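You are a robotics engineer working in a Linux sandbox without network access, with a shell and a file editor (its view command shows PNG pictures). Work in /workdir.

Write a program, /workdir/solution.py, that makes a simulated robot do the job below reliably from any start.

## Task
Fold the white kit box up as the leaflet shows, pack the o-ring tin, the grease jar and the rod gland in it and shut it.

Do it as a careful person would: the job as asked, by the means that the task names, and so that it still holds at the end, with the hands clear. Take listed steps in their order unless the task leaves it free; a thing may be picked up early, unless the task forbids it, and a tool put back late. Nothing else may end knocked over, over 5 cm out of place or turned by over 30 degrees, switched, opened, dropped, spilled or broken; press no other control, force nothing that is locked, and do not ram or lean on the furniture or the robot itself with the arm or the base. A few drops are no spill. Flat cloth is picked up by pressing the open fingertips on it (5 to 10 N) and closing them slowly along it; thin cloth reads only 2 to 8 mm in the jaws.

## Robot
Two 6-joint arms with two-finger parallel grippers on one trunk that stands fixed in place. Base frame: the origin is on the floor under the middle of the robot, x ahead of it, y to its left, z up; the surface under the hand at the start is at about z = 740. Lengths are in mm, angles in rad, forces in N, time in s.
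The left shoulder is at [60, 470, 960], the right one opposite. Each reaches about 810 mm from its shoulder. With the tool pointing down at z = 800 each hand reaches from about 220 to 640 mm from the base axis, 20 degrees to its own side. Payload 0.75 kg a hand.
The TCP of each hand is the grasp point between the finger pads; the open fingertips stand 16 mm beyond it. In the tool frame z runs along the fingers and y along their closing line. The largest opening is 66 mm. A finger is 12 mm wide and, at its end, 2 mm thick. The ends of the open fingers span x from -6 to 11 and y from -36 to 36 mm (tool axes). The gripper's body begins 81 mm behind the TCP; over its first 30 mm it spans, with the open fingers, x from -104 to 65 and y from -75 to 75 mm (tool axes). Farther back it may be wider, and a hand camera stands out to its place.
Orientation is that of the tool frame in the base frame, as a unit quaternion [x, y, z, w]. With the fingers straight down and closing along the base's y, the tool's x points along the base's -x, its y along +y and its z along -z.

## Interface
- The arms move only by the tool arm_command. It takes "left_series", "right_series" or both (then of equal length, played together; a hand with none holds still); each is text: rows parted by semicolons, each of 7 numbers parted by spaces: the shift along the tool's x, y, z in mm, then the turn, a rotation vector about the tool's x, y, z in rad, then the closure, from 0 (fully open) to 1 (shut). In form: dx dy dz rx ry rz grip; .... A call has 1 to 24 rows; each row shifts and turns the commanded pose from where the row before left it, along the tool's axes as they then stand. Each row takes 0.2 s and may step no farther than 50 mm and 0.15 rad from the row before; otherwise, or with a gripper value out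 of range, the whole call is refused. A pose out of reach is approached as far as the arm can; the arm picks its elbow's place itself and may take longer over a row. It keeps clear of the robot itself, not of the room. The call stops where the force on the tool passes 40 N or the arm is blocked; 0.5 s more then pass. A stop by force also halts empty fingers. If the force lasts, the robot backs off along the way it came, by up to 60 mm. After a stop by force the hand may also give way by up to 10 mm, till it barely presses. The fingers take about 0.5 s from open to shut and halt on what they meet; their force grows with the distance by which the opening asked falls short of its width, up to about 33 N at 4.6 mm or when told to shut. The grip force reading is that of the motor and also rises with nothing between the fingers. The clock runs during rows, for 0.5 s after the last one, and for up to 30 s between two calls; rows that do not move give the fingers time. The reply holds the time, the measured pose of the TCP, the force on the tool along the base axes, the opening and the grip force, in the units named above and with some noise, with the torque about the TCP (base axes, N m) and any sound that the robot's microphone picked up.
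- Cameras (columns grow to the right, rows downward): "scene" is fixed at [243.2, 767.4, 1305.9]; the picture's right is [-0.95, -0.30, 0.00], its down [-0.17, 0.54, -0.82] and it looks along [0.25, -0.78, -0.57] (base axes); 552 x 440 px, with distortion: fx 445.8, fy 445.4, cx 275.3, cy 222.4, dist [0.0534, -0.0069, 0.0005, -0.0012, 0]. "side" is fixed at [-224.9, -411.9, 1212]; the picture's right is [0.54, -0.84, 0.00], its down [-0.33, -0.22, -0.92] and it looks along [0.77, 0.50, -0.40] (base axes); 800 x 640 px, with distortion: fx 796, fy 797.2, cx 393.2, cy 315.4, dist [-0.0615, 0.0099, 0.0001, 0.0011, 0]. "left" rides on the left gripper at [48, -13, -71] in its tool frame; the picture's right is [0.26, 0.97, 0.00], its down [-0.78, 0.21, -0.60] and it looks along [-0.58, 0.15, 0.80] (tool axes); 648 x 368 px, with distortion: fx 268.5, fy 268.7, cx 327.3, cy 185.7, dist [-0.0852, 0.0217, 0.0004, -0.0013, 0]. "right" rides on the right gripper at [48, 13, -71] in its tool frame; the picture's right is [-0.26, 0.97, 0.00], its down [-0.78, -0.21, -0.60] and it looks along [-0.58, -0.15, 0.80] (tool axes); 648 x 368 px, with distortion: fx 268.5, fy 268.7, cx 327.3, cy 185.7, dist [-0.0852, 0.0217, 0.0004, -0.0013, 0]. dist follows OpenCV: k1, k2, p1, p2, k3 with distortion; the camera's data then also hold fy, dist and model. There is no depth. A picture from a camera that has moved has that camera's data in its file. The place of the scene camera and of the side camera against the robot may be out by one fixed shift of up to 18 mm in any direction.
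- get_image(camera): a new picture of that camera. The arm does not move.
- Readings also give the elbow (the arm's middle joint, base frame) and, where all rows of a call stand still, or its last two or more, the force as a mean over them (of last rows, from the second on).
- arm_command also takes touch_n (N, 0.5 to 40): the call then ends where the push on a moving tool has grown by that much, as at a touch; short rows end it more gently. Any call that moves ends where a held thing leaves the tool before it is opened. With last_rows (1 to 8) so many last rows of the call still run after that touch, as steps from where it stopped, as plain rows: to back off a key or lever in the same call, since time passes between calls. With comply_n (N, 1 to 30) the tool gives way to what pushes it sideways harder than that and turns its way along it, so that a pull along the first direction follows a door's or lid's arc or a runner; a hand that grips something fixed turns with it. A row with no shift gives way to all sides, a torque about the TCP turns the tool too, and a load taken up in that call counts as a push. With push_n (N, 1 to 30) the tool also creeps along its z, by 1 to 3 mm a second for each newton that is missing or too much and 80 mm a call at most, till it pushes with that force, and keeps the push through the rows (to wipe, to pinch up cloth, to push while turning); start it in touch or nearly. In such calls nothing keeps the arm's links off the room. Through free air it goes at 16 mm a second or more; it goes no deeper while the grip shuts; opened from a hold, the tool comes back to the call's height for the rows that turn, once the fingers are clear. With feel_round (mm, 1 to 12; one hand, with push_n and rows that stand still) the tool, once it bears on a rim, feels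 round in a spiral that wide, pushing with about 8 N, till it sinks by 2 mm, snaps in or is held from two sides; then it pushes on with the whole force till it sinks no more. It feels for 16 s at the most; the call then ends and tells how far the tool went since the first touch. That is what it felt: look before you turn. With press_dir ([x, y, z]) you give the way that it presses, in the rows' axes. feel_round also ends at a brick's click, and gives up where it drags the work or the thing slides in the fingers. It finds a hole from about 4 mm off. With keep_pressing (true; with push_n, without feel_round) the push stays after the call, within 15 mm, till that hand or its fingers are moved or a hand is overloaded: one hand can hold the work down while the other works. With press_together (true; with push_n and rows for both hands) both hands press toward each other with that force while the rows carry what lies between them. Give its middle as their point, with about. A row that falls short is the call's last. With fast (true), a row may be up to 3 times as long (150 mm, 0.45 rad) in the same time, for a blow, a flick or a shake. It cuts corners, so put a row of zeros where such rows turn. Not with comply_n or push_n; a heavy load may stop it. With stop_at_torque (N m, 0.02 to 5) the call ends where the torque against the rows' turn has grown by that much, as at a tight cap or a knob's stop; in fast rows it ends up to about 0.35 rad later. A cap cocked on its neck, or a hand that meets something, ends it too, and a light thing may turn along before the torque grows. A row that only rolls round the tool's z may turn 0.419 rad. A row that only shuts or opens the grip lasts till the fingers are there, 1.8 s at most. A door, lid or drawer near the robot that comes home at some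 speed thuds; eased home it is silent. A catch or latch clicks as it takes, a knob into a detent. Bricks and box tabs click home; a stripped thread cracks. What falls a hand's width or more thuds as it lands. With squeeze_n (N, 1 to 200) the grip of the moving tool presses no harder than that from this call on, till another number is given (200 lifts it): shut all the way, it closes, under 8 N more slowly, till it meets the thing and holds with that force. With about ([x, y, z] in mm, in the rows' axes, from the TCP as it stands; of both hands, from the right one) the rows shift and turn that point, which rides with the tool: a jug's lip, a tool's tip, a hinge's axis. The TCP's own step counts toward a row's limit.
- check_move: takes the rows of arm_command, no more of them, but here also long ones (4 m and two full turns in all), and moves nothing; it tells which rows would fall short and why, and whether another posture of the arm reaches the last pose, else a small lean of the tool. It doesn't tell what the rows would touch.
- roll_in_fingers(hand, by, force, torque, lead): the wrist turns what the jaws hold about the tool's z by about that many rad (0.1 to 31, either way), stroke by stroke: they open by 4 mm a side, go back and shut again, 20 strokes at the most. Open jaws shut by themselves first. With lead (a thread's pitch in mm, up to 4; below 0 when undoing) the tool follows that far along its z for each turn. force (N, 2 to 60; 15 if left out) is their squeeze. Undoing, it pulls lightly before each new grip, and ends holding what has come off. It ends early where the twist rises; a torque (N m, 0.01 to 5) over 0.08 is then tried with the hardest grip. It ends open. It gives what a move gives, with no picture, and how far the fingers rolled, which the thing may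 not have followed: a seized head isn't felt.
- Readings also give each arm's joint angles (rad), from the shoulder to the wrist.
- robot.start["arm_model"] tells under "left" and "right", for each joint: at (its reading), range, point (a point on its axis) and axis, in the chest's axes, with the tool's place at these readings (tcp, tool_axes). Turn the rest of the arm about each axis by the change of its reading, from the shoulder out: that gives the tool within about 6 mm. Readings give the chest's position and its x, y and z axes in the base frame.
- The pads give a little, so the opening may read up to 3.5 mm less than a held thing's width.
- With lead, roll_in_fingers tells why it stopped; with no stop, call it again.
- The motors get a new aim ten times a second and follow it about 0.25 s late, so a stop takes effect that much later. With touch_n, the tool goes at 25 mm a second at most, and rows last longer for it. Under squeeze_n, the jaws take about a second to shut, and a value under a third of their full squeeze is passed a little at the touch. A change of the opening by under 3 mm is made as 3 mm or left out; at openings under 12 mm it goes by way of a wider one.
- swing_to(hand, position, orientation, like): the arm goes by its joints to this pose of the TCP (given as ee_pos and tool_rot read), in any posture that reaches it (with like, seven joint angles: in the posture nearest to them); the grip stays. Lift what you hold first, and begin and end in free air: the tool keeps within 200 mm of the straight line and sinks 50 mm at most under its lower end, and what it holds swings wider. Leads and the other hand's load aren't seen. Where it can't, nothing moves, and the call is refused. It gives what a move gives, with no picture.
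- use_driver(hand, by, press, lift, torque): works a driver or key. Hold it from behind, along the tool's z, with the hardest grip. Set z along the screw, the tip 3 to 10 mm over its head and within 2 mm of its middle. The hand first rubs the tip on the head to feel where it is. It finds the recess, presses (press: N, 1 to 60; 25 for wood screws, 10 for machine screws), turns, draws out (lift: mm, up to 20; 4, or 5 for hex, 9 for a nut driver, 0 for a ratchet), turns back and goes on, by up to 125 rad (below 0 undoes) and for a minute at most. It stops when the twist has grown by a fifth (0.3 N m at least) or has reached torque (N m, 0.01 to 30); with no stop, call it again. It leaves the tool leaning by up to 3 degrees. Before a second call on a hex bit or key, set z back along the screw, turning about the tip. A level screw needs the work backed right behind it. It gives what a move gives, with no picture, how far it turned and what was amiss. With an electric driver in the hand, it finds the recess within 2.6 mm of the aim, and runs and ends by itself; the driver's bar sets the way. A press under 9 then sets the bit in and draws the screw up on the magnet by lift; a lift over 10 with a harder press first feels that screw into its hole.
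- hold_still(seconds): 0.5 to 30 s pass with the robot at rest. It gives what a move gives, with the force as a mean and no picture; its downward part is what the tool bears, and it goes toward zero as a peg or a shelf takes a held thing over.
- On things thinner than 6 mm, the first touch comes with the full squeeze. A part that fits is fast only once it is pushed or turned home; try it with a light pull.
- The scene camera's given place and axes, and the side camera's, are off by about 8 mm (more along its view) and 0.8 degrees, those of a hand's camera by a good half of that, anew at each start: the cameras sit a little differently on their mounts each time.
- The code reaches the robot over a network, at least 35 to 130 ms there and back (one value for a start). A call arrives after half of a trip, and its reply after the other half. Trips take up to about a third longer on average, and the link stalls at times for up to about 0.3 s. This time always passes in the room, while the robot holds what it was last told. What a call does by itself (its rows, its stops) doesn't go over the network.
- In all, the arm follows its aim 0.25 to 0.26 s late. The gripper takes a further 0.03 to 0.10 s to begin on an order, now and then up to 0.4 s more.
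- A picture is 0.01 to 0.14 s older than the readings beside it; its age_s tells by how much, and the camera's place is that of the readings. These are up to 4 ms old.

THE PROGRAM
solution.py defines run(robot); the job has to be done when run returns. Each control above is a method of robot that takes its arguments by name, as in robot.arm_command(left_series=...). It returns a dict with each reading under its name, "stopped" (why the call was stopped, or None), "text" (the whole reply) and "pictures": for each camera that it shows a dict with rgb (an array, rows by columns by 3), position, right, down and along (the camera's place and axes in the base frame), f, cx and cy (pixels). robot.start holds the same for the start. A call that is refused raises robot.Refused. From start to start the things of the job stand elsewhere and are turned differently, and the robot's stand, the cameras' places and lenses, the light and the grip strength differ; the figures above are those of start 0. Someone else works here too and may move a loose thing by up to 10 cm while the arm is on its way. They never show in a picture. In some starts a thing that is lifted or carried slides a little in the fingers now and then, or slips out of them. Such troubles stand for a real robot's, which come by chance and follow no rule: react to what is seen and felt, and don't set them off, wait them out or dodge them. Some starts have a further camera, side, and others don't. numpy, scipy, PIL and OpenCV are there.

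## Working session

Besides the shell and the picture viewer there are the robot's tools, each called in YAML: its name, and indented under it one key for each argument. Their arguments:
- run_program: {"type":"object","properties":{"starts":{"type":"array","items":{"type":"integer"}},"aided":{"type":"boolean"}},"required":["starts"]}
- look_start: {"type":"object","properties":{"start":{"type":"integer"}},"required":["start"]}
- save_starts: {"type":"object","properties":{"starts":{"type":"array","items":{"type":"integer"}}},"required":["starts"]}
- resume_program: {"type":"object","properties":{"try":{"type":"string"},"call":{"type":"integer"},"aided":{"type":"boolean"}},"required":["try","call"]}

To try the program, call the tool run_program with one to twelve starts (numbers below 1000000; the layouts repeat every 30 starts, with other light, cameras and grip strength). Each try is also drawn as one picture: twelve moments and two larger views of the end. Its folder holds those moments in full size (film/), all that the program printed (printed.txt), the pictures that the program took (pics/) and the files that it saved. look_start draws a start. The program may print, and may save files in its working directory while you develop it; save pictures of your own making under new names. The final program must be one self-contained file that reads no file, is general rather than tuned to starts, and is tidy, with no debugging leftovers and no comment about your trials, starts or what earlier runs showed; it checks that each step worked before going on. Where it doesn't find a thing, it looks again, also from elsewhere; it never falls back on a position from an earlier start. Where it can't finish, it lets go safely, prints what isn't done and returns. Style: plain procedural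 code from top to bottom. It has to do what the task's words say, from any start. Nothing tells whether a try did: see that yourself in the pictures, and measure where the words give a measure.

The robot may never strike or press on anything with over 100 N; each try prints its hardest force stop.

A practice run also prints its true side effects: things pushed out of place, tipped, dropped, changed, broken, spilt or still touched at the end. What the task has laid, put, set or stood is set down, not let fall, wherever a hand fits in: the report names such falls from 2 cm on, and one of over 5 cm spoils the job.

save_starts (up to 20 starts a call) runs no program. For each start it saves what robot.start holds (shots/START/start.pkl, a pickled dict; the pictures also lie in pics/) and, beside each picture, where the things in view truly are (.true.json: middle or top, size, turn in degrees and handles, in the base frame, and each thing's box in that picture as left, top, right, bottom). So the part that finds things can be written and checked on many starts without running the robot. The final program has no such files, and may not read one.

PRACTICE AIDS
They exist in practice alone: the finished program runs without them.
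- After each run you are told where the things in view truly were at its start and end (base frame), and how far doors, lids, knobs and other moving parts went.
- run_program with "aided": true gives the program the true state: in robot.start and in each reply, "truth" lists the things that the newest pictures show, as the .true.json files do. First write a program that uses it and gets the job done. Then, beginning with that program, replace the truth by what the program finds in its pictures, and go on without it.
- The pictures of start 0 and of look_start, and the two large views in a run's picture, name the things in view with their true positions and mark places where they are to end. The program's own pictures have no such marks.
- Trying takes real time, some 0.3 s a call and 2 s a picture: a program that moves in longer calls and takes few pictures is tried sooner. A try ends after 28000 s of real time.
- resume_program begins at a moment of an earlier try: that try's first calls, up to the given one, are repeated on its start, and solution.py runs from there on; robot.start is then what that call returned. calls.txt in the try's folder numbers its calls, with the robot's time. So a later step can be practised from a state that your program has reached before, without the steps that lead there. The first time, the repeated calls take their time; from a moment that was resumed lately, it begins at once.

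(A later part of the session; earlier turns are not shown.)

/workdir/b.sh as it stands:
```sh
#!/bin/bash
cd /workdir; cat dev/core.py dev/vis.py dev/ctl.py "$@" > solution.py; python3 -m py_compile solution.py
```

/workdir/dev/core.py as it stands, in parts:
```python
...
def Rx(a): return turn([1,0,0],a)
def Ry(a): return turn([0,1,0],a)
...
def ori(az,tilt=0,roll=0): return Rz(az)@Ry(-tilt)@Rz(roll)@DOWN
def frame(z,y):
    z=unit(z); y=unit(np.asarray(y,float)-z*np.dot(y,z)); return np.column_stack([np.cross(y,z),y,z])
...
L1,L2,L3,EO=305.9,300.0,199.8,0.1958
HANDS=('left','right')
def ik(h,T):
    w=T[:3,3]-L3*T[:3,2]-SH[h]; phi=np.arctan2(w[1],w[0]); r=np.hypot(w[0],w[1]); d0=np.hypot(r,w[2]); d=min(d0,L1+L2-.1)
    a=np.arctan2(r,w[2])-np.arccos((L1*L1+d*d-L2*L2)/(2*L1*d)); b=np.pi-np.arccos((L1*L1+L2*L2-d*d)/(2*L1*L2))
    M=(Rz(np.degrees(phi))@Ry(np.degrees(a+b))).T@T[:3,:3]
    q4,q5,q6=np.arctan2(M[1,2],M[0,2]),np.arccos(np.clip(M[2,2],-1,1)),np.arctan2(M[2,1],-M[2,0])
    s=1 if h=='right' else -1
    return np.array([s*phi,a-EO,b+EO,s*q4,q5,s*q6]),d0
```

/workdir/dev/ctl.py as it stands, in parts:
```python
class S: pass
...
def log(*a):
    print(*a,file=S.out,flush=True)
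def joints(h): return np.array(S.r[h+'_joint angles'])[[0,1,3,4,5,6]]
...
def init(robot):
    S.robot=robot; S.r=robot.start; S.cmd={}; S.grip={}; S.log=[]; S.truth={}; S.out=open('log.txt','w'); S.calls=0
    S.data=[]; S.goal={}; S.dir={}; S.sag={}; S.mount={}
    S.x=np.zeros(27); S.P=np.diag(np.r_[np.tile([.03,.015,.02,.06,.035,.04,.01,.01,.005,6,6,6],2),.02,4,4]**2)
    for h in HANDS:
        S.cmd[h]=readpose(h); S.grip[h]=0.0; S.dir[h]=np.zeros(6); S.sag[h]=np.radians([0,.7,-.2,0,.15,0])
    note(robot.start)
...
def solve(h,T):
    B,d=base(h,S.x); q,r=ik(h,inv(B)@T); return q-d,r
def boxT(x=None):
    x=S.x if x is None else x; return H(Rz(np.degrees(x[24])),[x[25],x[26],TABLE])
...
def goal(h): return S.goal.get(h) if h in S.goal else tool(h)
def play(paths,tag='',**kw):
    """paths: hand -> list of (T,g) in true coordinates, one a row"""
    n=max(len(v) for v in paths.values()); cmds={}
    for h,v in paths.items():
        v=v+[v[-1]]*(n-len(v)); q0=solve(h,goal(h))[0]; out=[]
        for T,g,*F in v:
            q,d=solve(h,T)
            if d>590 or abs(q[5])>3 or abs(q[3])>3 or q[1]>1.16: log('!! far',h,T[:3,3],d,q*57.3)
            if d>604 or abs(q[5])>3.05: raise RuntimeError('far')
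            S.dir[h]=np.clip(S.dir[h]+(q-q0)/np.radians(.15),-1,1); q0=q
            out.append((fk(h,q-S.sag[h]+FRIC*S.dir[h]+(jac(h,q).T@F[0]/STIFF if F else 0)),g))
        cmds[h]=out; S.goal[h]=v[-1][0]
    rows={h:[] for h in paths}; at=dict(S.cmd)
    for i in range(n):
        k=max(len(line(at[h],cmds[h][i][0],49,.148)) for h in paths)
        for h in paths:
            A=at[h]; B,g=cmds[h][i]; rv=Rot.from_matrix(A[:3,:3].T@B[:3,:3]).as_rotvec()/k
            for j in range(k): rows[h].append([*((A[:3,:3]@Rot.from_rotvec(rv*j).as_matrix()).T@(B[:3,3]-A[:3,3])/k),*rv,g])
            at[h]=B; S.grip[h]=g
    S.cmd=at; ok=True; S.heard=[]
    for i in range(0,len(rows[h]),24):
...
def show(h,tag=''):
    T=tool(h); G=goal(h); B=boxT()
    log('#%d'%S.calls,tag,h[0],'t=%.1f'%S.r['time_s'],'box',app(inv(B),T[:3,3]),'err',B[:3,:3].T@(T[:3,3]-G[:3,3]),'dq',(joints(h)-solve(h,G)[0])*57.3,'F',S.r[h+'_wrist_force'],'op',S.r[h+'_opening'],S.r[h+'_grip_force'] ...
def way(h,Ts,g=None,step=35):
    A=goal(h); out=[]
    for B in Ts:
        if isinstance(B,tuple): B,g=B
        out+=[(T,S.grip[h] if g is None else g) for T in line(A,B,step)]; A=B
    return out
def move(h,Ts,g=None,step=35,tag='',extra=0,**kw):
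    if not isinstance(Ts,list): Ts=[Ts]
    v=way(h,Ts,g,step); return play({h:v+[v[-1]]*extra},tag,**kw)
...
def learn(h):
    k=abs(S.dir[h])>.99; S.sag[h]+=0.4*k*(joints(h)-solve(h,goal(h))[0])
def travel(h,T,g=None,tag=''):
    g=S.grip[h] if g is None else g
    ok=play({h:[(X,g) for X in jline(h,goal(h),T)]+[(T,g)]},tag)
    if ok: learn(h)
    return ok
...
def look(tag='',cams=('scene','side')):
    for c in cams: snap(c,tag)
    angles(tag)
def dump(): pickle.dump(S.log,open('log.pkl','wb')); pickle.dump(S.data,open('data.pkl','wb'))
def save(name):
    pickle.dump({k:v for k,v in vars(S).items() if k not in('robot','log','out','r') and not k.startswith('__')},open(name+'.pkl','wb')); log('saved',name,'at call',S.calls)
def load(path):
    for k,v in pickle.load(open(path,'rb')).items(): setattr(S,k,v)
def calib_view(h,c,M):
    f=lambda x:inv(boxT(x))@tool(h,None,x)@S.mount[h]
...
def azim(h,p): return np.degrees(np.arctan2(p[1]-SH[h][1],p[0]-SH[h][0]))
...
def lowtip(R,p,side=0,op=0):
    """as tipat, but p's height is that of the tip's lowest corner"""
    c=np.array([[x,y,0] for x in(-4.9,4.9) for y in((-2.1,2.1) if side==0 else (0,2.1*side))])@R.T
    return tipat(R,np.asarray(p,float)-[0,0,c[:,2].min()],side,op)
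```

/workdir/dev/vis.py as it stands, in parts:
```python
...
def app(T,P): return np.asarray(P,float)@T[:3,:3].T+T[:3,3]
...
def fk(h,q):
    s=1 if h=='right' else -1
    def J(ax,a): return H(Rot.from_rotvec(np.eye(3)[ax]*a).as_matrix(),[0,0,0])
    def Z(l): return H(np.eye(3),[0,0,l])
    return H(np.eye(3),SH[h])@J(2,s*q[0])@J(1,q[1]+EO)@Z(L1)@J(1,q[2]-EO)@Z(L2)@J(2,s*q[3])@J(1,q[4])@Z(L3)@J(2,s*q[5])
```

```bash
cd /workdir && grep -v calib runs/008_start26/log.txt | cut -c1-200 | tail -46; cat > dev/stiff2.py <<'E'
import sys,pickle
exec(open('dev/core.py').read()); exec(open('dev/vis.py').read())
np.set_printoptions(precision=2)
for h in HANDS:
    print(h); last=None
    for d in pickle.load(open(sys.argv[1],'rb')):
        if not d['last']: continue
        q=np.array(d[h+'_joint angles'])[[0,1,3,4,5,6]]; qc=ik(h,d['cmd'][h])[0]
        if last is not None and abs(qc-last).max()<1e-6: continue
        last=qc
        T=fk(h,q); J=np.array([np.r_[(fk(h,q+e)[:3,3]-T[:3,3])/1e3,Rot.from_matrix(fk(h,q+e)[:3,:3]@T[:3,:3].T).as_rotvec()]/1e-5 for e in np.eye(6)*1e-5])
        w=lambda q:app(fk(h,q),[0,0,-L3])/1e3
        Jw=np.array([(w(q+e)-w(q))/1e-5 for e in np.eye(6)*1e-5])
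        print((qc-q)*57.3,(-Jw@d[h+'_wrist_force'])[:3],(-J[:,3:]@d[h+'_torque'])[3:])
E
python3 dev/stiff2.py runs/008_start26/data.pkl
```

```text
#26  r t=55.2 box [ -0.9  29.  103.6] err [-0.9 -1.  -6.4] dq [ 0.2  0.5  0.2 -0.8 -0.3  0.2] F [10.9, 19.5, -4.8] op 66.0 0.1
#29  r t=62.2 box [-78.8  -1.  106.7] err [ 1.2 -1.  -3.3] dq [-0.1  0.4 -0.1  0.1  0.2 -0.6] F [8.0, 19.5, -6.0] op 66.0 0.0
#31  r t=66.7 box [ -60.1 -100.3  129.4] err [-0.1 -0.3 -0.6] dq [-0.  -0.2  0.5  0.  -0.5  0.2] F [-10.9, -17.5, -2.2] op 66.0 0.0
#33  r t=70.6 box [ -13.4 -442.3  264.2] err [-0.8  3.3  4.2] dq [ 0.1 -0.9  0.1  0.9 -0.4 -0.1] F [13.8, 3.8, 4.3] op 66.0 0.0
[  0.6  -0.4   0.4  -1.6   0.3  -0.4  -0.2  -0.1  -0.    3.2  -1.1  -5.4  -0.6   0.1  -0.1   1.1   0.2  -1.   -0.2  -0.1  -0.   -2.2   1.7   0.8  -5.9 388.   42. ] [-0.2 -0.1 -0.   0.4  0.3 -0.4] [ 0.
saved cal at call 33
#34  l t=73.4 box [  2.5 147.2 114.4] err [ 0.1 -1.2 -1.6] dq [ 0.   0.4 -0.3  0.3  0.1 -0.2] F [-11.7, 9.3, 1.2] op 0.0 20.8
#35 hover l t=74.7 box [  0.5 144.9  25.9] err [-1.8 -3.6 -0.2] dq [ 0.5  0.  -0.   0.2 -0.2  0.2] F [3.7, -2.6, 4.6] op 0.0 21.1
#36 touch l t=76.0 box [  0.3 145.   17.7] err [-2.1 -3.5 -0.4] dq [ 0.5  0.   0.   0.2 -0.1  0.2] F [2.1, -1.7, 6.2] op 0.0 20.9
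#37 [0, 0, -5] l t=77.2 box [  0.8 144.7  17.7] err [-1.6 -3.8 -0.4] dq [ 0.5  0.   0.   0.2 -0.3  0.1] F [5.1, -4.0, 12.2] op 0.0 20.7
#38 [0, 0, -10] l t=78.5 box [  0.4 144.9  17.7] err [-1.9 -3.6 -0.3] dq [ 0.5 -0.1  0.2  0.2 -0.5  0.1] F [7.7, -5.3, 15.8] op 0.0 21.2
#39 [0, 0, -15] l t=79.8 box [  0.9 144.6  18. ] err [-1.5 -3.9 -0.1] dq [ 0.5 -0.2  0.4  0.2 -0.9  0.1] F [13.1, -10.6, 22.3] op 0.0 21.4
#40 [0, 0, -20] l t=81.0 box [ -0.1 145.3  17.5] err [-2.5 -3.2 -0.5] dq [ 0.5 -0.2  0.5  0.2 -0.8  0.2] F [3.9, -2.2, 23.4] op 0.0 21.1
#41 [3, 0, -20] l t=82.4 box [  0.5 144.8  18. ] err [-1.8 -3.7 -0.1] dq [ 0.5 -0.2  0.4  0.2 -0.8  0.2] F [3.5, -4.3, 28.0] op 0.0 21.1
#42 [6, 0, -20] l t=83.7 box [  0.4 145.3  17.5] err [-2.  -3.2 -0.5] dq [ 0.5 -0.2  0.5  0.  -0.9  0.2] F [-0.7, -5.6, 26.7] op 0.0 21.5
#43 [-3, 0, -20] l t=84.9 box [  0.  145.5  17.5] err [-2.3 -3.  -0.5] dq [ 0.5 -0.2  0.5  0.  -0.8  0.2] F [7.0, -5.8, 25.3] op 0.0 21.3
#44 [-6, 0, -20] l t=86.2 box [ -0.3 145.7  17.5] err [-2.6 -2.7 -0.5] dq [ 0.5 -0.2  0.5  0.  -0.7  0.2] F [14.6, -7.2, 27.9] op 0.0 20.9
#45 [0, 3, -20] l t=87.5 box [ -1.  145.1  17.5] err [-3.3 -3.4 -0.5] dq [ 0.6 -0.2  0.5  0.  -0.6  0.2] F [7.1, -8.9, 27.2] op 0.0 21.1
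#46 [0, 6, -20] l t=88.7 box [ -0.3 145.7  17.5] err [-2.6 -2.7 -0.5] dq [ 0.5 -0.2  0.5  0.  -0.7  0.2] F [8.5, -14.4, 27.2] op 0.0 20.7
#47 [0, -3, -20] l t=90.0 box [ -0.8 145.   17.5] err [-3.1 -3.5 -0.5] dq [ 0.6 -0.2  0.5  0.  -0.7  0.1] F [-0.7, 3.5, 27.1] op 0.0 21.3
#48 [0, -6, -20] l t=91.3 box [ -1.3 145.3  17.5] err [-3.6 -3.1 -0.6] dq [ 0.6 -0.2  0.5  0.  -0.5  0.1] F [-6.2, 11.3, 27.3] op 0.0 21.2
#49 [0, 0, -10] l t=92.5 box [ -0.5 145.8  18. ] err [-2.8 -2.6 -0.1] dq [ 0.5 -0.2  0.4  0.  -0.4  0.1] F [-6.7, 5.3, 16.8] op 0.0 20.9
#50 [0, 0, 0] l t=93.8 box [ -0.4 145.5  18.2] err [-2.8 -3.   0.1] dq [ 0.5 -0.1  0.1  0.2 -0.  -0. ] F [-2.9, 1.0, 8.1] op 0.0 20.8
   [p] #51 [387.0, 43.0, 742.0] -6.0 0 {}
#52  l t=95.4 box [  0.3 145.9 113.7] err [-2.1 -2.6 -2.4] dq [ 0.5  0.2  0.1 -0.1 -0.3  0.1] F [-2.1, 0.2, -7.5] op 0.0 21.3
#53  l t=98.3 box [-93.5 351.1 260.4] err [0.8 0.9 0.4] dq [-0.6 -0.4  0.3  0.5 -0.6 -0.7] F [12.1, -5.2, 2.2] op 0.0 21.0
#54  r t=103.6 box [  -3.6 -122.1  118.1] err [-0.  -1.1  1.1] dq [ 0.1 -0.2  0.1 -0.5  0.3  0.5] F [-9.6, -14.1, 1.5] op 0.0 20.2
#55 hover r t=104.9 box [  -2.  -120.    29.1] err [1.5 1.  2.1] dq [ 0.  -0.1 -0.3 -0.6  0.3  0.3] F [4.1, 4.2, 5.3] op 0.0 19.6
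#56 touch r t=106.2 box [  -2.2 -120.3   20.3] err [1.4 0.8 1.4] dq [ 0.  -0.  -0.2 -0.6  0.1  0.3] F [2.7, 3.4, 6.6] op 0.0 20.0
#57 [0, 0, -5] r t=107.5 box [  -2.7 -120.    19.4] err [0.9 1.1 0.4] dq [ 0.   0.1 -0.2 -0.3  0.  -0.3] F [-3.5, -2.7, 9.2] op 0.0 20.0
#58 [0, 0, -10] r t=108.8 box [  -2.6 -120.5   19. ] err [0.9 0.6 0. ] dq [ 0.2  0.1 -0.1 -1.  -0.1  0.5] F [7.3, 11.6, 16.7] op 0.0 19.8
#59 [0, 0, -15] r t=110.0 box [  -2.3 -120.5   18.7] err [ 1.2  0.5 -0.3] dq [ 0.   0.1 -0.  -0.6 -0.4 -0.1] F [11.3, 16.6, 21.0] op 0.0 19.5
#60 [0, 0, -20] r t=111.3 box [  -2.2 -121.    19.2] err [ 1.3 -0.   0.2] dq [-0.1 -0.   0.1 -0.3 -0.4 -0.5] F [6.8, 11.2, 24.1] op 0.0 19.9
#61 [3, 0, -20] r t=112.6 box [  -2.2 -120.6   19.3] err [1.3 0.5 0.3] dq [ 0.  -0.   0.1 -0.7 -0.5 -0.1] F [5.3, 12.3, 24.3] op 0.0 20.2
#62 [6, 0, -20] r t=113.9 box [  -2.  -120.7   19.3] err [1.6 0.3 0.3] dq [-0.1 -0.   0.1 -0.3 -0.5 -0.5] F [2.9, 13.0, 26.3] op 0.0 20.1
#63 [-3, 0, -20] r t=115.1 box [  -2.  -120.7   19.3] err [1.6 0.3 0.3] dq [-0.1 -0.   0.1 -0.3 -0.5 -0.4] F [9.6, 9.6, 25.4] op 0.0 19.7
#64 [-6, 0, -20] r t=116.4 box [  -2.3 -121.    19. ] err [1.3 0.  0. ] dq [-0.1 -0.   0.2 -0.2 -0.5 -0.7] F [21.4, 20.5, 25.8] op 0.0 20.0
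#65 [0, 3, -20] r t=117.7 box [  -2.1 -120.7   19.1] err [1.5 0.4 0.2] dq [-0.1 -0.   0.2 -0.2 -0.6 -0.7] F [2.5, 0.2, 23.8] op 0.0 20.3
#66 [0, 6, -20] r t=118.9 box [  -2.3 -120.5   19.1] err [1.2 0.5 0.1] dq [ 0.  -0.   0.2 -0.6 -0.6  0. ] F [7.3, 2.7, 25.7] op 0.0 19.7
#67 [0, -3, -20] r t=120.2 box [  -2.7 -121.2   18.6] err [ 0.9 -0.2 -0.4] dq [-0.1 -0.   0.3 -0.1 -0.6 -0.7] F [10.9, 19.7, 26.0] op 0.0 20.2
#68 [0, -6, -20] r t=121.5 box [  -2.4 -121.4   19.5] err [ 1.1 -0.4  0.5] dq [-0.1 -0.2  0.3 -0.3 -0.5 -0.5] F [8.6, 17.8, 25.6] op 0.0 20.3
#69 [0, 0, -10] r t=122.8 box [  -2.3 -121.5   19.5] err [ 1.3 -0.5  0.5] dq [-0.1 -0.2  0.3 -0.4 -0.5 -0.5] F [-0.9, -0.5, 18.5] op 0.0 20.5
#70 [0, 0, 0] r t=124.0 box [  -3.6 -121.7   18.8] err [-0.1 -0.7 -0.2] dq [ 0.  -0.   0.1 -0.4  0.  -0.1] F [-9.6, -11.1, 7.1] op 0.0 19.8
   [p] #71 [386.0, 42.0, 742.0] -6.0 0 {'wall top': 1.0}
#72  r t=125.7 box [  -3.1 -121.7  114. ] err [ 0.5 -0.7 -3. ] dq [-0.   0.4 -0.1 -0.2 -0.  -0.2] F [-2.5, -2.1, -7.1] op 0.0 20.2
#73  r t=130.9 box [ -13.  -444.2  263.3] err [-0.4  1.5  3.3] dq [-0.  -0.6 -0.   0.5 -0.1 -0.2] F [12.8, 3.6, 1.3] op 0.0 19.8
left
[ 0.04  0.02  0.02 -0.02 -0.04 -0.02] [-0.01  0.26  0.65] [ 0.05 -0.22 -0.03]
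[ 0.16 -1.71  0.93  0.   -0.86 -0.26] [ 0.51 -2.95  1.83] [-0.03 -0.31 -0.05]
[ 0.01  0.81  0.22  0.25 -0.1   0.14] [0.3  1.8  1.92] [ 0.02 -0.3   0.03]
[-0.25 -1.26  0.13  0.02 -0.26 -0.03] [ 0.25 -3.45  1.79] [-0.09 -0.32 -0.09]
[ 0.13  0.69 -0.54  0.09  0.31 -0.11] [ 0.09  1.38 -2.3 ] [ 0.02  0.32 -0.02]
[-0.26 -0.95  0.34  0.17 -0.51 -0.19] [ 0.29 -2.84  1.89] [-0.08 -0.34 -0.07]
[ 0.15  1.01 -0.35 -0.11 -0.24  0.46] [ 1.01  1.93 -1.91] [-0.08  0.36 -0.07]
[-0.24  0.85 -0.22  0.08 -0.2  -0.08] [-0.17  1.53 -1.98] [ 0.08  0.26 -0.  ]
[ 0.5  -0.64  0.36 -0.88 -0.07  1.  ] [-0.34 -1.94  1.72] [0.12 0.01 0.03]
[ 0.37  0.61 -0.   -0.56 -0.63  0.45] [-0.02  1.98 -1.89] [ 0.1  -0.36  0.04]
[-0.12  0.83  0.5  -0.53 -0.4   0.15] [0.14 2.   1.93] [-0.09 -0.24 -0.07]
[-0.12  0.82  0.48 -0.53 -0.42  0.15] [0.   2.75 1.91] [-0.09 -0.33 -0.06]
[-0.12  1.45  0.85 -0.55 -0.26  0.26] [0.05 5.41 3.99] [ 0.11 -0.2   0.03]
[-0.12  2.2   0.98 -0.56 -0.04  0.26] [0.33 6.99 5.36] [-0.   -0.19 -0.  ]
[-0.12  2.94  1.17 -0.58  0.36  0.26] [0.01 9.85 8.33] [ 0.05 -0.45  0.03]
[-0.12  3.57  1.42 -0.6   0.24  0.15] [ 0.33 10.33  5.98] [0.03 0.42 0.04]
[-0.44  3.43  1.2  -0.87 -0.11  0.14] [-0.5  12.37  7.2 ] [-0.06 -0.41 -0.02]
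[-0.76  3.28  0.75 -1.03 -0.34  0.13] [-2.11 11.79  6.4 ] [-0.03 -0.51 -0.04]
[ 0.2   3.72  1.75 -0.2   0.58  0.15] [-0.04 11.17  7.37] [ 0.01  0.44 -0.04]
[0.52 3.86 2.09 0.07 0.81 0.16] [ 1.6  12.32  9.34] [ 0.03  0.41 -0.01]
[-0.62  3.69  1.69 -0.84  0.33  0.14] [-1.06 12.01  8.2 ] [-0.1  -0.03 -0.04]
[-0.9   3.81  1.95 -1.2   0.65  0.13] [-2.57 12.01  9.15] [-0.18  0.27 -0.1 ]
[ 0.16  3.46  1.15 -0.12 -0.15  0.27] [ 1.   11.96  5.3 ] [0.09 0.19 0.04]
[ 0.55  3.34  0.89  0.24 -0.58  0.28] [ 2.14 12.05  3.43] [0.1  0.18 0.02]
[-0.12  2.31  0.81 -0.45 -0.15  0.26] [-0.05  7.43  1.88] [0.05 0.34 0.02]
[-0.12  0.93  0.37 -0.53 -0.54  0.38] [-0.47  3.59  1.17] [-0.09 -0.34 -0.05]
[-0.09 -1.28 -0.33 -0.28  0.12  0.25] [-0.52 -3.16 -2.22] [0.04 0.22 0.02]
[ 0.63 -0.67  0.23 -0.93  0.46  1.28] [-0.62 -2.57  1.43] [0.16 0.31 0.07]
right
[-0.11 -0.72  0.31 -0.11 -0.02 -0.11] [-0.34 -2.16  2.19] [ 0.01 -0.41 -0.04]
[ 0.17  0.41 -0.42  0.57 -0.21 -0.13] [ 0.19  1.85 -2.17] [-0.02  0.4  -0.04]
[-0.02  0.26  0.53  0.53 -0.35  0.25] [0.12 2.14 2.3 ] [-0.06 -0.43 -0.02]
[-0.02  0.07  1.13  0.92 -0.9  -0.1 ] [-0.42  2.29  2.35] [ 0.1  -0.39  0.09]
[ 0.04  0.32 -0.47  0.75  0.05 -0.47] [-0.17  1.85 -1.25] [ 0.06  0.25 -0.01]
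[ 0.   -2.1   0.32  1.2  -0.22 -0.48] [-0.36 -3.58  1.58] [ 0.05 -0.4   0.02]
[ 0.24 -2.2   0.59  0.34 -0.14  0.54] [ 0.78 -4.3   1.22] [-0.09  0.39 -0.05]
[-0.13  0.17 -0.71  0.7   0.49 -0.3 ] [-0.34  1.05 -2.45] [ 0.06  0.39 -0.02]
[-0.23 -0.95  0.22 -0.18  0.17  0.21] [-0.05 -2.29  2.16] [ 0.07 -0.14  0.03]
[ 0.04  0.59 -0.49  0.86 -0.34 -0.69] [ 0.53  2.23 -2.16] [-0.1  -0.41 -0.09]
[ 0.05  0.57  0.57  1.14 -0.45 -0.63] [0.28 2.37 2.35] [-0.05 -0.35 -0.03]
[ 0.05  0.51  0.43  1.15 -0.31 -0.63] [0.01 3.   2.33] [-0.09 -0.38 -0.07]
[ 0.05  1.12  0.89  0.82 -0.01 -0.11] [-0.49  4.11  1.12] [0.11 0.27 0.07]
[-0.06  1.85  1.23  1.58  0.29 -0.91] [-0.63  7.62  6.45] [ 0.05 -0.39  0.01]
[ 0.05  2.57  1.58  1.19  0.77 -0.27] [-0.62  9.6   8.71] [ 0.17 -0.38  0.09]
[0.17 3.41 1.92 0.86 0.95 0.19] [-0.72 10.92  7.92] [0.22 0.27 0.14]
[-0.4   3.29  1.66  1.    0.81 -0.28] [-1.54 11.01  7.95] [ 0.05 -0.34  0.02]
[-0.74  3.18  1.4   0.35  0.55  0.11] [-2.6  11.9   8.19] [-0.02 -0.42 -0.04]
[0.62 3.52 2.18 1.12 1.33 0.03] [ 0.71 11.51  8.3 ] [0.14 0.58 0.07]
[1.07 3.64 2.38 1.32 1.58 0.32] [ 1.83 11.81 11.68] [ 0.29 -0.1   0.15]
[0.53 3.26 1.53 1.   0.85 0.3 ] [ 0.82 10.69  5.51] [0.24 0.52 0.14]
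[ 0.78  3.11  1.2   1.59  0.52 -0.39] [ 1.82 11.58  6.94] [ 0.15 -0.39  0.06]
[-0.19  3.55  2.08  0.5   1.52  0.31] [-1.64 11.84 10.24] [ 0.13 -0.04  0.06]
[-0.56  3.81  2.41  0.47  1.74  0.2 ] [-1.92 11.62  9.55] [ 0.03  0.7  -0.01]
[0.17 2.07 0.83 0.95 0.7  0.18] [-0.18  8.28  3.81] [0.02 0.38 0.  ]
[ 0.05  0.51  0.08  0.92 -0.19 -0.23] [-0.3   3.07 -1.5 ] [-0.09  0.38 -0.09]
[ 0.09 -1.8  -0.4   0.65  0.24 -0.14] [-0.3  -2.91 -2.32] [0.12 0.33 0.09]
[-0.18 -0.79  0.28 -0.08  0.33  0.16] [-0.08 -2.86  1.23] [-0.1   0.37  0.03]
```

```bash
cd /workdir && python3 - <<'E'
s=open('dev/ctl.py').read()
s=s.replace("S.sag[h]+=0.4*k*(joints(h)-solve(h,goal(h))[0])","S.sag[h]+=0.3*k*(joints(h)-solve(h,goal(h))[0])*[0,1,1,1,1,.5]")
s=s.replace("    for k,v in pickle.load(open(path,'rb')).items(): setattr(S,k,v)","    for k,v in pickle.load(open(path,'rb')).items(): setattr(S,k,v)\n    for h in HANDS: S.sag[h][0]=0")
s+='''
def truebox():
    b=S.truth['white kit box']; S.x[24:27]=np.radians(b['yaw']),*b['centre'][:2]
def hold(h,p,tilt,roll=0,f=20):
    B=boxT(); yaw=np.degrees(S.x[24]); p=np.array([*p,0.])
    R=ori(azim(h,app(B,p))-yaw,tilt,roll)
    travel(h,lowtip(R,p+[0,0,100]),1.0); T=lowtip(R,p+[0,0,2.7])
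    play({h:way(h,[lowtip(R,p+[0,0,12])])+way(h,[T])[-1:]+[(T,1.,np.array([0,0,-f*k])) for k in(.2,.5,1)]},'hold')
'''
open('dev/ctl.py','w').write(s)
E
cat > dev/e6.py <<'E'
def run(robot):
    init(robot)
    try:
        load('/workdir/runs/008_start26/cal.pkl'); look('0',('scene',)); truebox()
        W=boxT()[:3,:3]
        hold('right',[-30,-10],25); look('hold',('scene',)); truebox()
        R=Ry(5)@Rx(-20)@frame([0,0,-1],[1,0,0]); y=20
        tip=lambda x,z:lowtip(R,[x,y,z],1,66)
        travel('left',tip(158,100),0.); move('left',tip(158,10),tag='hover')
        P=[(tip(158,z),0.,np.zeros(3)) for z in(6,3,0)]+[(tip(x,0),0.,np.array([0,0,-2])) for x in(158,155,152,150,149.5)]+[(tip(149.5,0),0.,W@[-f,0,0]) for f in(3,6,6)]
        play({'left':P},'in')
        r=53
        P=[(tip(96.5+r*np.cos(t),r*np.sin(t)),0.,W@([-6*np.cos(t),0,-6*np.sin(t)]+2*np.array([-np.sin(t),0,np.cos(t)]))) for t in np.radians(np.arange(5,41,5))]
        play({'left':P},'lift'); look('lift',('left','scene','side'))
        move('left',[tip(165,40),tip(165,3)],step=10); look('free',('left','scene','side')); truebox()
        R=Ry(25)@Rx(-20)@frame([0,0,-1],[1,0,0])
        move('left',[tip(165,3),tip(143,3)],step=8,tag='under')
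        move('left',[tip(136,15),tip(120,30)],step=5,tag='lift'); look('lift',('left','scene','side'))
        move('left',[tip(160,30)],step=10); look('free',('scene','side')); truebox()
        R=Ry(5)@Rx(-20)@frame([0,0,-1],[1,0,0])
        move('left',[tip(160,30),tip(150,10),tip(130,20),tip(98,30)],step=8,tag='90'); look('90',('left','scene','side'))
        move('left',[tip(140,30)],step=10); look('free',('scene','side')); truebox()
        R=Ry(15)@Rx(-20)@frame([0,0,-1],[1,0,0])
        move('left',[tip(140,30),tip(80,30)],step=8,tag='120'); look('120',('left','scene','side'))
        move('left',[tip(130,30)],step=10); look('free',('scene','side')); truebox()
        move('left',[tip(80,30),tip(62,22)],step=8,tag='150'); look('150',('left','scene','side'))
        move('left',[tip(80,30),tip(130,30)],step=10); look('free',('scene','side')); truebox()
        S.robot.hold_still(seconds=30); look('end')
    finally: dump()
E
./b.sh dev/e6.py
```

```text
(no output)
```

resume_program:
  try: "008_start26"
  call: 33
  aided: true

```text
start 26: the program crashed; ended at 90 s after 15 calls; force stops 1, the hardest at 40 N; side effects: none; picture: runs/009_start26/film.png
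truly, at the start (base frame, mm): white kit box middle [388.0, 42.0, 741.0], turned -6.0 degrees; o-ring tin middle [306.0, -241.0, 751.0], turned -98.0 degrees; white kit box inside top [388.0, 44.0, 743.0], turned -6.0 degrees; grease jar middle [536.0, -163.0, 752.0], turned 99.0 degrees; rod gland middle [406.0, -210.0, 751.0], turned -26.0 degrees; white kit box left side middle [265.0, 54.0, 741.0], turned to 0.0 degrees (shut 90.0, open 0.0); white kit box back wall middle [399.0, 155.0, 741.0], turned to -0.0 degrees (shut 90.0, open 0.0); white kit box front wall middle [377.0, -70.0, 741.0], turned to -0.0 degrees (shut 90.0, open 0.0); white kit box left back ear middle [276.0, 166.0, 741.0], turned to 0.0 degrees (shut 90.0, open 0.0); white kit box left front ear middle [255.0, -58.0, 741.0], turned to -0.0 degrees (shut 90.0, open 0.0); white kit box wall top middle [374.0, -100.0, 741.0], turned to -0.0 degrees (shut 90.0, open 0.0); white kit box right side middle [511.0, 30.0, 741.0], turned to 0.0 degrees (shut 90.0, open 0.0); white kit box inner wall middle [371.0, -129.0, 741.0], turned to -0.0 degrees (shut 90.0, open 0.0); white kit box right back ear middle [521.0, 142.0, 741.0], turned to 0.0 degrees (shut 90.0, open 0.0); white kit box right front ear middle [499.0, -82.0, 741.0], turned to -0.0 degrees (shut 90.0, open 0.0); white kit box lid middle [410.0, 263.0, 741.0], turned to 0.0 degrees (shut 90.0, open 0.0)
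truly, at the end (base frame, mm): white kit box middle [386.0, 44.0, 741.0], turned -4.0 degrees; o-ring tin middle [306.0, -241.0, 751.0], turned -98.0 degrees; white kit box inside top [386.0, 46.0, 743.0], turned -4.0 degrees; grease jar middle [536.0, -163.0, 752.0], turned 99.0 degrees; rod gland middle [406.0, -210.0, 751.0], turned -26.0 degrees; white kit box right side middle [509.0, 35.0, 741.0], turned to 0.0 degrees (shut 90.0, open 0.0); white kit box left side middle [263.0, 54.0, 742.0], turned to 0.0 degrees (shut 90.0, open 0.0); white kit box right back ear middle [517.0, 147.0, 742.0], turned to 0.0 degrees (shut 90.0, open 0.0); white kit box front wall middle [377.0, -69.0, 742.0], turned to 0.0 degrees (shut 90.0, open 0.0); white kit box wall top middle [375.0, -99.0, 742.0], turned to -0.0 degrees (shut 90.0, open 0.0); white kit box left front ear middle [255.0, -59.0, 742.0], turned to 0.0 degrees (shut 90.0, open 0.0); white kit box right front ear middle [500.0, -78.0, 742.0], turned to 0.0 degrees (shut 90.0, open 0.0); white kit box back wall middle [395.0, 157.0, 742.0], turned to 0.0 degrees (shut 90.0, open 0.0); white kit box left back ear middle [272.0, 166.0, 742.0], turned to 0.0 degrees (shut 90.0, open 0.0); white kit box inner wall middle [373.0, -128.0, 742.0], turned to -0.0 degrees (shut 90.0, open 0.0); white kit box right lid wing middle [516.0, 260.0, 742.0], turned to -0.0 degrees (shut 90.0, open 0.0)
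truly, parts that move: white kit box left side turns from 90 (shut) to 0 (open) degrees: 0 at the start, 0 to 0 on the way, 0 at the end; white kit box back wall turns from 90 (shut) to 0 (open) degrees: -0 at the start, -0 to 0.1 on the way, 0 at the end; white kit box front wall turns from 90 (shut) to 0 (open) degrees: -0 at the start, -0 to -0 on the way, 0 at the end; white kit box left back ear turns from 90 (shut) to 0 (open) degrees: 0 at the start, 0 to 0 on the way, 0 at the end; white kit box left front ear turns from 90 (shut) to 0 (open) degrees: -0 at the start, -0 to -0 on the way, 0 at the end; white kit box wall top turns from 90 (shut) to 0 (open) degrees: -0 at the start, -0 to -0 on the way, -0 at the end; white kit box right side turns from 90 (shut) to 0 (open) degrees: 0 at the start, 0 to 0.4 on the way, 0 at the end; white kit box inner wall turns from 90 (shut) to 0 (open) degrees: -0 at the start, -0 to -0 on the way, -0 at the end
Traceback (most recent call last):
  File "solution.py", line 288, in run
    move('left',[tip(165,3),tip(143,3)],step=8,tag='under')
    ~~~~^^^^^^^^^^^^^^^^^^^^^^^^^^^^^^^^^^^^^^^^^^^^^^^^^^^
  File "solution.py", line 195, in move
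    v=way(h,Ts,g,step); return play({h:v+[v[-1]]*extra},tag,**kw)
                               ~~~~^^^^^^^^^^^^^^^^^^^^^^^^^^^^^^
  File "solution.py", line 161, in play
    if d>604 or abs(q[5])>3.05: raise RuntimeError('far')
                                ^^^^^^^^^^^^^^^^^^^^^^^^^
RuntimeError: far
```

```bash
cd /workdir && cat runs/009_start26/log.txt | cut -c1-200
```

```text
   [0] #34 [388.0, 42.0, 741.0] -6.0 0 {}
#35  r t=74.2 box [-30.8 -15.2 116.5] err [ 0.9 -1.4 -1.4] dq [ 0.   0.3 -0.5 -0.7  1.   0.2] F [-9.3, -16.4, 1.2] op 0.0 20.9
#36 hold r t=76.3 box [-31.3 -15.7  20.7] err [ 0.4 -1.9  0.2] dq [-0.  -0.3  0.5 -0.6 -0.2  0.4] F [9.2, 18.0, 30.3] op 0.0 21.7
   [hold] #37 [388.0, 42.0, 741.0] -6.0 0 {}
!! far left [519.9  68.2 876.3] 594.9706548099252 [ 34.6  57.9  32.6  20.3  83.8 -55.3]
!! far left [516.2  51.5 860.7] 599.1071280979388 [ 35.8  61.9  28.   21.3  84.1 -59.2]
!! far left [516.2  51.5 860.7] 599.1071280979387 [ 35.8  61.9  28.   21.3  84.1 -59.2]
#38  l t=81.1 box [126.6  22.4 116.9] err [ 0.1 -0.5 -3.8] dq [ 0.   1.  -1.3 -0.   0.6  0.9] F [-24.5, 18.1, -1.4] op 66.0 0.1
!! far left [516.2  51.5 830.7] 595.1823672676372 [ 35.8  62.6  32.4  21.6  79.3 -61. ]
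!! far left [516.2  51.5 800.7] 592.751844935853 [ 35.8  64.3  34.7  21.9  75.5 -62.4]
!! far left [516.2  51.5 770.7] 591.8339708426734 [ 35.8  66.8  35.5  22.2  72.4 -63.6]
#39 hover l t=82.5 box [125.3  21.3  26.4] err [-1.2 -1.6 -4.3] dq [ 0.2  0.7 -0.5  0.1  0.   0. ] F [5.8, -3.6, 4.2] op 66.0 0.0
!! far left [516.2  51.5 766.7] 591.8263897680464 [ 35.8  67.2  35.5  22.3  72.  -63.8]
!! far left [516.2  51.5 763.7] 591.8384454922934 [ 35.8  67.5  35.5  22.3  71.8 -63.9]
!! far left [516.2  51.5 760.7] 591.8657073184671 [ 35.8  67.8  35.5  22.3  71.5 -64. ]
!! far left [516.2  51.5 760.7] 591.8657073184671 [ 35.8  67.8  35.5  22.3  71.5 -64. ]
!! far left [513.2  51.8 760.7] 589.2800346086563 [ 35.9  66.7  37.7  22.4  70.4 -64.2]
#40 in l t=85.4 box [118.2  23.4  21.9] err [0.1 0.5 1.2] dq [-0.1 -0.2  0.3  0.1 -0.1 -0.3] F [-3.5, 6.4, -2.4] op 66.0 0.2
   >> ['stopped in row 5 (left hand): the force on the tool passed its limit at 40 N (the readings are from after the stop); the commanded pose is now the measured one']
#41 stopped l t=87.0 box [116.2  27.7  31.6] err [ 10.5   4.8 -23.2] dq [-0.8  4.4 -4.2 -0.3  0.3 -0.5] F [-19.9, 13.1, 1.9] op 66.0 0.0
#41 lift l t=87.0 box [116.2  27.7  31.6] err [0. 0. 0.] dq [ 0. -0.  0.  0. -0. -0.] F [-19.9, 13.1, 1.9] op 66.0 0.0
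   [lift] #44 [386.0, 44.0, 741.0] -4.0 0 {}
!! far left [519.   52.4 793.4] 594.273221873505 [ 35.6  65.7  33.3  21.8  75.6 -62.5]
!! far left [523.2  50.8 800.7] 598.7911831913369 [ 35.4  67.5  28.4  21.7  78.6 -61.6]
!! far left [523.2  50.8 791.5] 598.350810594964 [ 35.4  68.1  28.9  21.7  77.5 -62. ]
!! far left [523.2  50.8 782.2] 598.0531991483865 [ 35.4  68.8  29.3  21.8  76.5 -62.4]
!! far left [523.2  50.8 773. ] 597.898562035057 [ 35.4  69.6  29.4  21.9  75.6 -62.8]
!! far left [523.2  50.8 763.7] 597.8870101913556 [ 35.4  70.5  29.5  22.   74.8 -63.1]
#45  l t=89.8 box [134.9  24.3  22.3] err [ 1.4  1.5 -1.5] dq [-0.  -0.2  0.6 -0.5 -0.7  0.3] F [3.9, -2.3, 6.3] op 65.8 0.0
   [free] #48 [386.0, 44.0, 741.0] -4.0 0 {}
!! far left [524.7  52.3 766.3] 611.5645055309507 [ 34.5  78.7  12.9  23.9  86.9 -59.1]
```

```bash
cd /workdir && python3 - <<'E'
s=open('dev/e6.py').read()
s=s.replace("hold('right',[-30,-10],25)","hold('right',[-30,40],35)").replace("Rx(-20)","Rx(-42)").replace("y=20","y=55").replace("Ry(25)","Ry(20)")
open('dev/e6.py','w').write(s)
s=open('dev/ctl.py').read()
s=s.replace("log('!! far',h,T[:3,3],d,q*57.3)","far=(h,T[:3,3],d,q*57.3)").replace("            if d>604 or abs(q[5])>3.05: raise RuntimeError('far')","            if d>604 or abs(q[5])>3.05: raise RuntimeError('far %s'%(far,))")
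s=s.replace("cmds={}\n","cmds={}; far=None\n").replace("    rows={h:[] for h in paths}; at=dict(S.cmd)","    if far: log('!! far',*far)\n    rows={h:[] for h in paths}; at=dict(S.cmd)")
s=s.replace("'op',S.r[h+'_opening'],S.r[h+'_grip_force'])","'op',S.r[h+'_opening'],'d %d'%solve(h,G)[1])")
open('dev/ctl.py','w').write(s)
E
./b.sh dev/e6.py
```

```text
(no output)
```

resume_program:
  try: "008_start26"
  call: 33
  aided: true

```text
start 26: the program ran to its end; ended at 145 s after 47 calls; force stops 0; side effects: kit box is still touched; picture: runs/010_start26/film.png
truly, at the start (base frame, mm): white kit box middle [388.0, 42.0, 741.0], turned -6.0 degrees; o-ring tin middle [306.0, -241.0, 751.0], turned -98.0 degrees; white kit box inside top [388.0, 44.0, 743.0], turned -6.0 degrees; grease jar middle [536.0, -163.0, 752.0], turned 99.0 degrees; rod gland middle [406.0, -210.0, 751.0], turned -26.0 degrees; white kit box left side middle [265.0, 54.0, 741.0], turned to 0.0 degrees (shut 90.0, open 0.0); white kit box back wall middle [399.0, 155.0, 741.0], turned to -0.0 degrees (shut 90.0, open 0.0); white kit box front wall middle [377.0, -70.0, 741.0], turned to -0.0 degrees (shut 90.0, open 0.0); white kit box left back ear middle [276.0, 166.0, 741.0], turned to 0.0 degrees (shut 90.0, open 0.0); white kit box left front ear middle [255.0, -58.0, 741.0], turned to -0.0 degrees (shut 90.0, open 0.0); white kit box wall top middle [374.0, -100.0, 741.0], turned to -0.0 degrees (shut 90.0, open 0.0); white kit box right side middle [511.0, 30.0, 741.0], turned to 0.0 degrees (shut 90.0, open 0.0); white kit box inner wall middle [371.0, -129.0, 741.0], turned to -0.0 degrees (shut 90.0, open 0.0); white kit box right back ear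 middle [521.0, 142.0, 741.0], turned to 0.0 degrees (shut 90.0, open 0.0); white kit box right front ear middle [499.0, -82.0, 741.0], turned to -0.0 degrees (shut 90.0, open 0.0); white kit box lid middle [410.0, 263.0, 741.0], turned to 0.0 degrees (shut 90.0, open 0.0)
truly, at the end (base frame, mm): white kit box middle [386.0, 45.0, 741.0], turned -4.0 degrees; o-ring tin middle [306.0, -241.0, 751.0], turned -98.0 degrees; white kit box inside top [386.0, 46.0, 743.0], turned -4.0 degrees; grease jar middle [536.0, -163.0, 752.0], turned 99.0 degrees; rod gland middle [406.0, -210.0, 751.0], turned -26.0 degrees; white kit box right back ear middle [500.0, 149.0, 766.0], turned to -1.1 degrees (shut 90.0, open 0.0); white kit box right side middle [491.0, 37.0, 767.0], turned to 71.0 degrees (shut 90.0, open 0.0); white kit box back wall middle [395.0, 157.0, 741.0], turned to 0.1 degrees (shut 90.0, open 0.0); white kit box left side middle [263.0, 54.0, 742.0], turned to 0.1 degrees (shut 90.0, open 0.0); white kit box left back ear middle [272.0, 166.0, 742.0], turned to 0.1 degrees (shut 90.0, open 0.0); white kit box front wall middle [377.0, -68.0, 741.0], turned to -0.0 degrees (shut 90.0, open 0.0); white kit box right lid wing middle [515.0, 260.0, 742.0], turned to -0.0 degrees (shut 90.0, open 0.0); white kit box left front ear middle [255.0, -58.0, 742.0], turned to -0.0 degrees (shut 90.0, open 0.0); white kit box wall top middle [375.0, -98.0, 742.0], turned to -0.0 degrees (shut 90.0, open 0.0); white kit box right front ear middle [483.0, -76.0, 766.0], turned to -1.1 degrees (shut 90.0, open 0.0); white kit box lid middle [403.0, 265.0, 742.0], turned to -0.1 degrees (shut 90.0, open 0.0)
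truly, parts that move: white kit box left side turns from 90 (shut) to 0 (open) degrees: 0 at the start, 0 to 0.1 on the way, 0.1 at the end; white kit box back wall turns from 90 (shut) to 0 (open) degrees: -0 at the start, -0 to 0.1 on the way, 0.1 at the end; white kit box front wall turns from 90 (shut) to 0 (open) degrees: -0 at the start, -0 to -0 on the way, -0 at the end; white kit box left back ear turns from 90 (shut) to 0 (open) degrees: 0 at the start, 0 to 0.1 on the way, 0.1 at the end; white kit box left front ear turns from 90 (shut) to 0 (open) degrees: -0 at the start, -0 to -0 on the way, -0 at the end; white kit box wall top turns from 90 (shut) to 0 (open) degrees: -0 at the start, -0 to -0 on the way, -0 at the end; white kit box right side turns from 90 (shut) to 0 (open) degrees: 0 at the start, 0 to 136 on the way, 71 at the end; white kit box inner wall turns from 90 (shut) to 0 (open) degrees: -0 at the start, -0 to -0 on the way, -0 at the end
```

```bash
cd /workdir && cat runs/010_start26/log.txt | cut -c1-200
```

```text
   [0] #34 [388.0, 42.0, 741.0] -6.0 0 {}
#35  r t=74.4 box [-31.   30.8 117.8] err [ 1.7 -2.8  0.2] dq [-0.1 -0.3  0.3 -0.9  0.3  0.3] F [-9.4, -18.3, 0.8] op 0.0 d 513
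#36 hold r t=76.5 box [-31.   31.1  20.4] err [ 1.7 -2.5  0.1] dq [-0.1 -0.2  0.3 -1.   0.2  0.8] F [4.5, 9.8, 28.6] op 0.0 d 511
   [hold] #37 [388.0, 43.0, 741.0] -6.0 0 {}
#38  l t=80.8 box [127.3  63.  116. ] err [ 0.9 -0.6 -4.1] dq [ 0.   0.8 -0.8 -0.1  0.2  0.7] F [-11.3, 6.8, 2.6] op 66.0 d 544
#39 hover l t=82.0 box [124.4  62.9  27.4] err [-1.9 -0.8 -2.7] dq [ 0.2  0.1  0.3  0.1 -0.3  0.2] F [-14.0, 8.3, 5.0] op 66.0 d 543
#40 in l t=84.9 box [118.9  64.   21.7] err [1.1 0.3 1.6] dq [-0.  -0.4  0.5  0.3 -0.6 -0.5] F [27.5, -8.9, -6.6] op 66.0 d 536
#41 lift l t=87.2 box [106.5  67.7  51.6] err [ 1.   4.  -2.6] dq [-0.4  0.2  0.2  0.  -0.  -0.4] F [28.8, -8.7, -3.6] op 66.0 d 522
   [lift] #44 [386.0, 45.0, 741.0] -4.0 0 {'right side': 35.1}
#45  l t=89.7 box [132.4  63.7  21.9] err [-0.9  0.  -1.2] dq [ 0.   0.1  0.1  0.   0.  -0.1] F [-12.7, 6.3, 6.0] op 65.8 d 550
   [free] #48 [386.0, 45.0, 741.0] -4.0 0 {'right side': 12.2}
!! far left [528.8  98.8 771.1] 579.553731812175 [ 23.9  66.9  44.7  49.3  75.  -76.9]
#49 under l t=92.1 box [121.8  67.   30.2] err [ 5.1  3.3 -0.8] dq [-0.5  0.3 -0.3  0.3 -0.4 -0.2] F [28.6, -12.0, -7.0] op 66.0 d 559
#50 lift l t=94.3 box [100.   67.8  58.4] err [6.3 4.1 0.4] dq [-0.7  0.2 -0.4  0.3 -0.2 -0. ] F [25.7, -8.5, -5.7] op 66.0 d 536
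   [lift] #53 [386.0, 45.0, 741.0] -4.0 0 {'right side': 54.5}
#54  l t=96.5 box [129.4  62.8  54.7] err [-4.3 -0.9 -3.3] dq [ 0.3 -0.3  1.1 -0.2 -0.4  0.1] F [-23.4, 10.2, 4.9] op 66.0 d 573
   [free] #56 [386.0, 45.0, 741.0] -4.0 0 {'right side': 25.3}
#57 90 l t=100.3 box [71.9 66.3 51.5] err [5.6 2.6 1.5] dq [-0.5  0.1 -0.4  0.2 -0.1  0. ] F [19.9, -7.0, -5.5] op 66.0 d 476
   [90] #60 [386.0, 45.0, 741.0] -4.0 0 {'right side': 83.7}
#61  l t=102.4 box [105.8  64.6  47.6] err [-2.5  0.9 -2.5] dq [-0.  -0.   0.7  0.3 -0.2 -0. ] F [-16.8, 7.6, 4.4] op 66.0 d 514
   [free] #63 [386.0, 45.0, 741.0] -4.0 0 {'right side': 42.8}
#64 120 l t=105.4 box [57.8 67.2 54.4] err [ 6.1  3.5 -1.1] dq [-0.7  0.3 -0.3  0.4 -0.3 -0.3] F [22.1, -7.6, -7.3] op 66.0 d 486
   [120] #67 [386.0, 45.0, 741.0] -4.0 0 {'right side': 118.3}
#68  l t=107.9 box [99.9 63.8 52.9] err [-1.8  0.1 -2.7] dq [ 0.1  0.1  0.3 -0.1 -0.1  0.2] F [-17.6, 7.6, 5.5] op 66.0 d 532
   [free] #70 [386.0, 45.0, 741.0] -4.0 0 {'right side': 60.7}
#71 150 l t=111.1 box [44.2 66.2 54.6] err [10.5  2.5  7. ] dq [-0.8 -0.4 -0.8  0.2 -0.2 -0.3] F [21.8, -6.9, -3.2] op 66.0 d 470
   [150] #74 [386.0, 45.0, 741.0] -4.0 0 {'right side': 136.0, 'right back ear': -2.6, 'right front ear': -2.6}
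#75  l t=113.8 box [99.2 63.  53.6] err [-2.5 -0.7 -2. ] dq [ 0.2  0.1  0.2 -0.2  0.   0.4] F [-17.4, 8.3, 4.8] op 66.0 d 532
   [free] #77 [386.0, 45.0, 741.0] -4.0 0 {'right side': 71.0, 'right back ear': -1.1, 'right front ear': -1.1}
   [end] #79 [386.0, 45.0, 741.0] -4.0 0 {'right side': 71.0, 'right back ear': -1.1, 'right front ear': -1.1}
```

```bash
cd /workdir && cat > dev/e7.py <<'E'
def run(robot):
    init(robot)
    try:
        load('/workdir/runs/008_start26/cal.pkl'); look('0',('scene',)); truebox()
        W=boxT()[:3,:3]
        hold('right',[-50,40],35); look('hold',('scene',)); truebox()
        R=Ry(5)@Rx(-42)@frame([0,0,-1],[1,0,0]); y=55
        tip=lambda x,z:lowtip(R,[x,y,z],1,66)
        travel('left',tip(158,100),0.); move('left',tip(158,10),tag='hover')
        P=[(tip(158,z),0.,np.zeros(3)) for z in(6,3,0)]+[(tip(x,0),0.,np.array([0,0,-2])) for x in(158,155,152,150,149.5)]+[(tip(149.5,0),0.,W@[-f,0,0]) for f in(3,6,6)]
        r=53
        P+=[(tip(96.5+r*np.cos(t),r*np.sin(t)),0.,W@([-6*np.cos(t),0,-6*np.sin(t)]+2*np.array([-np.sin(t),0,np.cos(t)]))) for t in np.radians(np.arange(5,41,5))]
        play({'left':P},'lift')
        move('left',[tip(165,40),tip(165,3)],step=10); look('free',('side',)); truebox()
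        R=Ry(15)@Rx(-42)@frame([0,0,-1],[1,0,0])
        move('left',[tip(165,3),tip(143,3),tip(130,15),tip(110,25),tip(80,30)],step=6,tag='under')
        R=Ry(25)@Rx(-42)@frame([0,0,-1],[1,0,0])
        for t,f in((135,5),(150,6),(160,8),(170,10),(175,14)):
            t=np.radians(t); r=40
            T=tip(96.5+r*np.cos(t),3+r*np.sin(t))
            play({'left':way('left',[T],step=5)+[(T,0.,W@[-f*np.sin(t),0,f*np.cos(t)])]*2},'over'); look('over',('left','side'))
        move('left',[tip(80,40),tip(130,40)],step=10); look('free',('scene','side')); truebox()
        save('side')
    finally: dump()
E
./b.sh dev/e7.py
```

```text
(no output)
```

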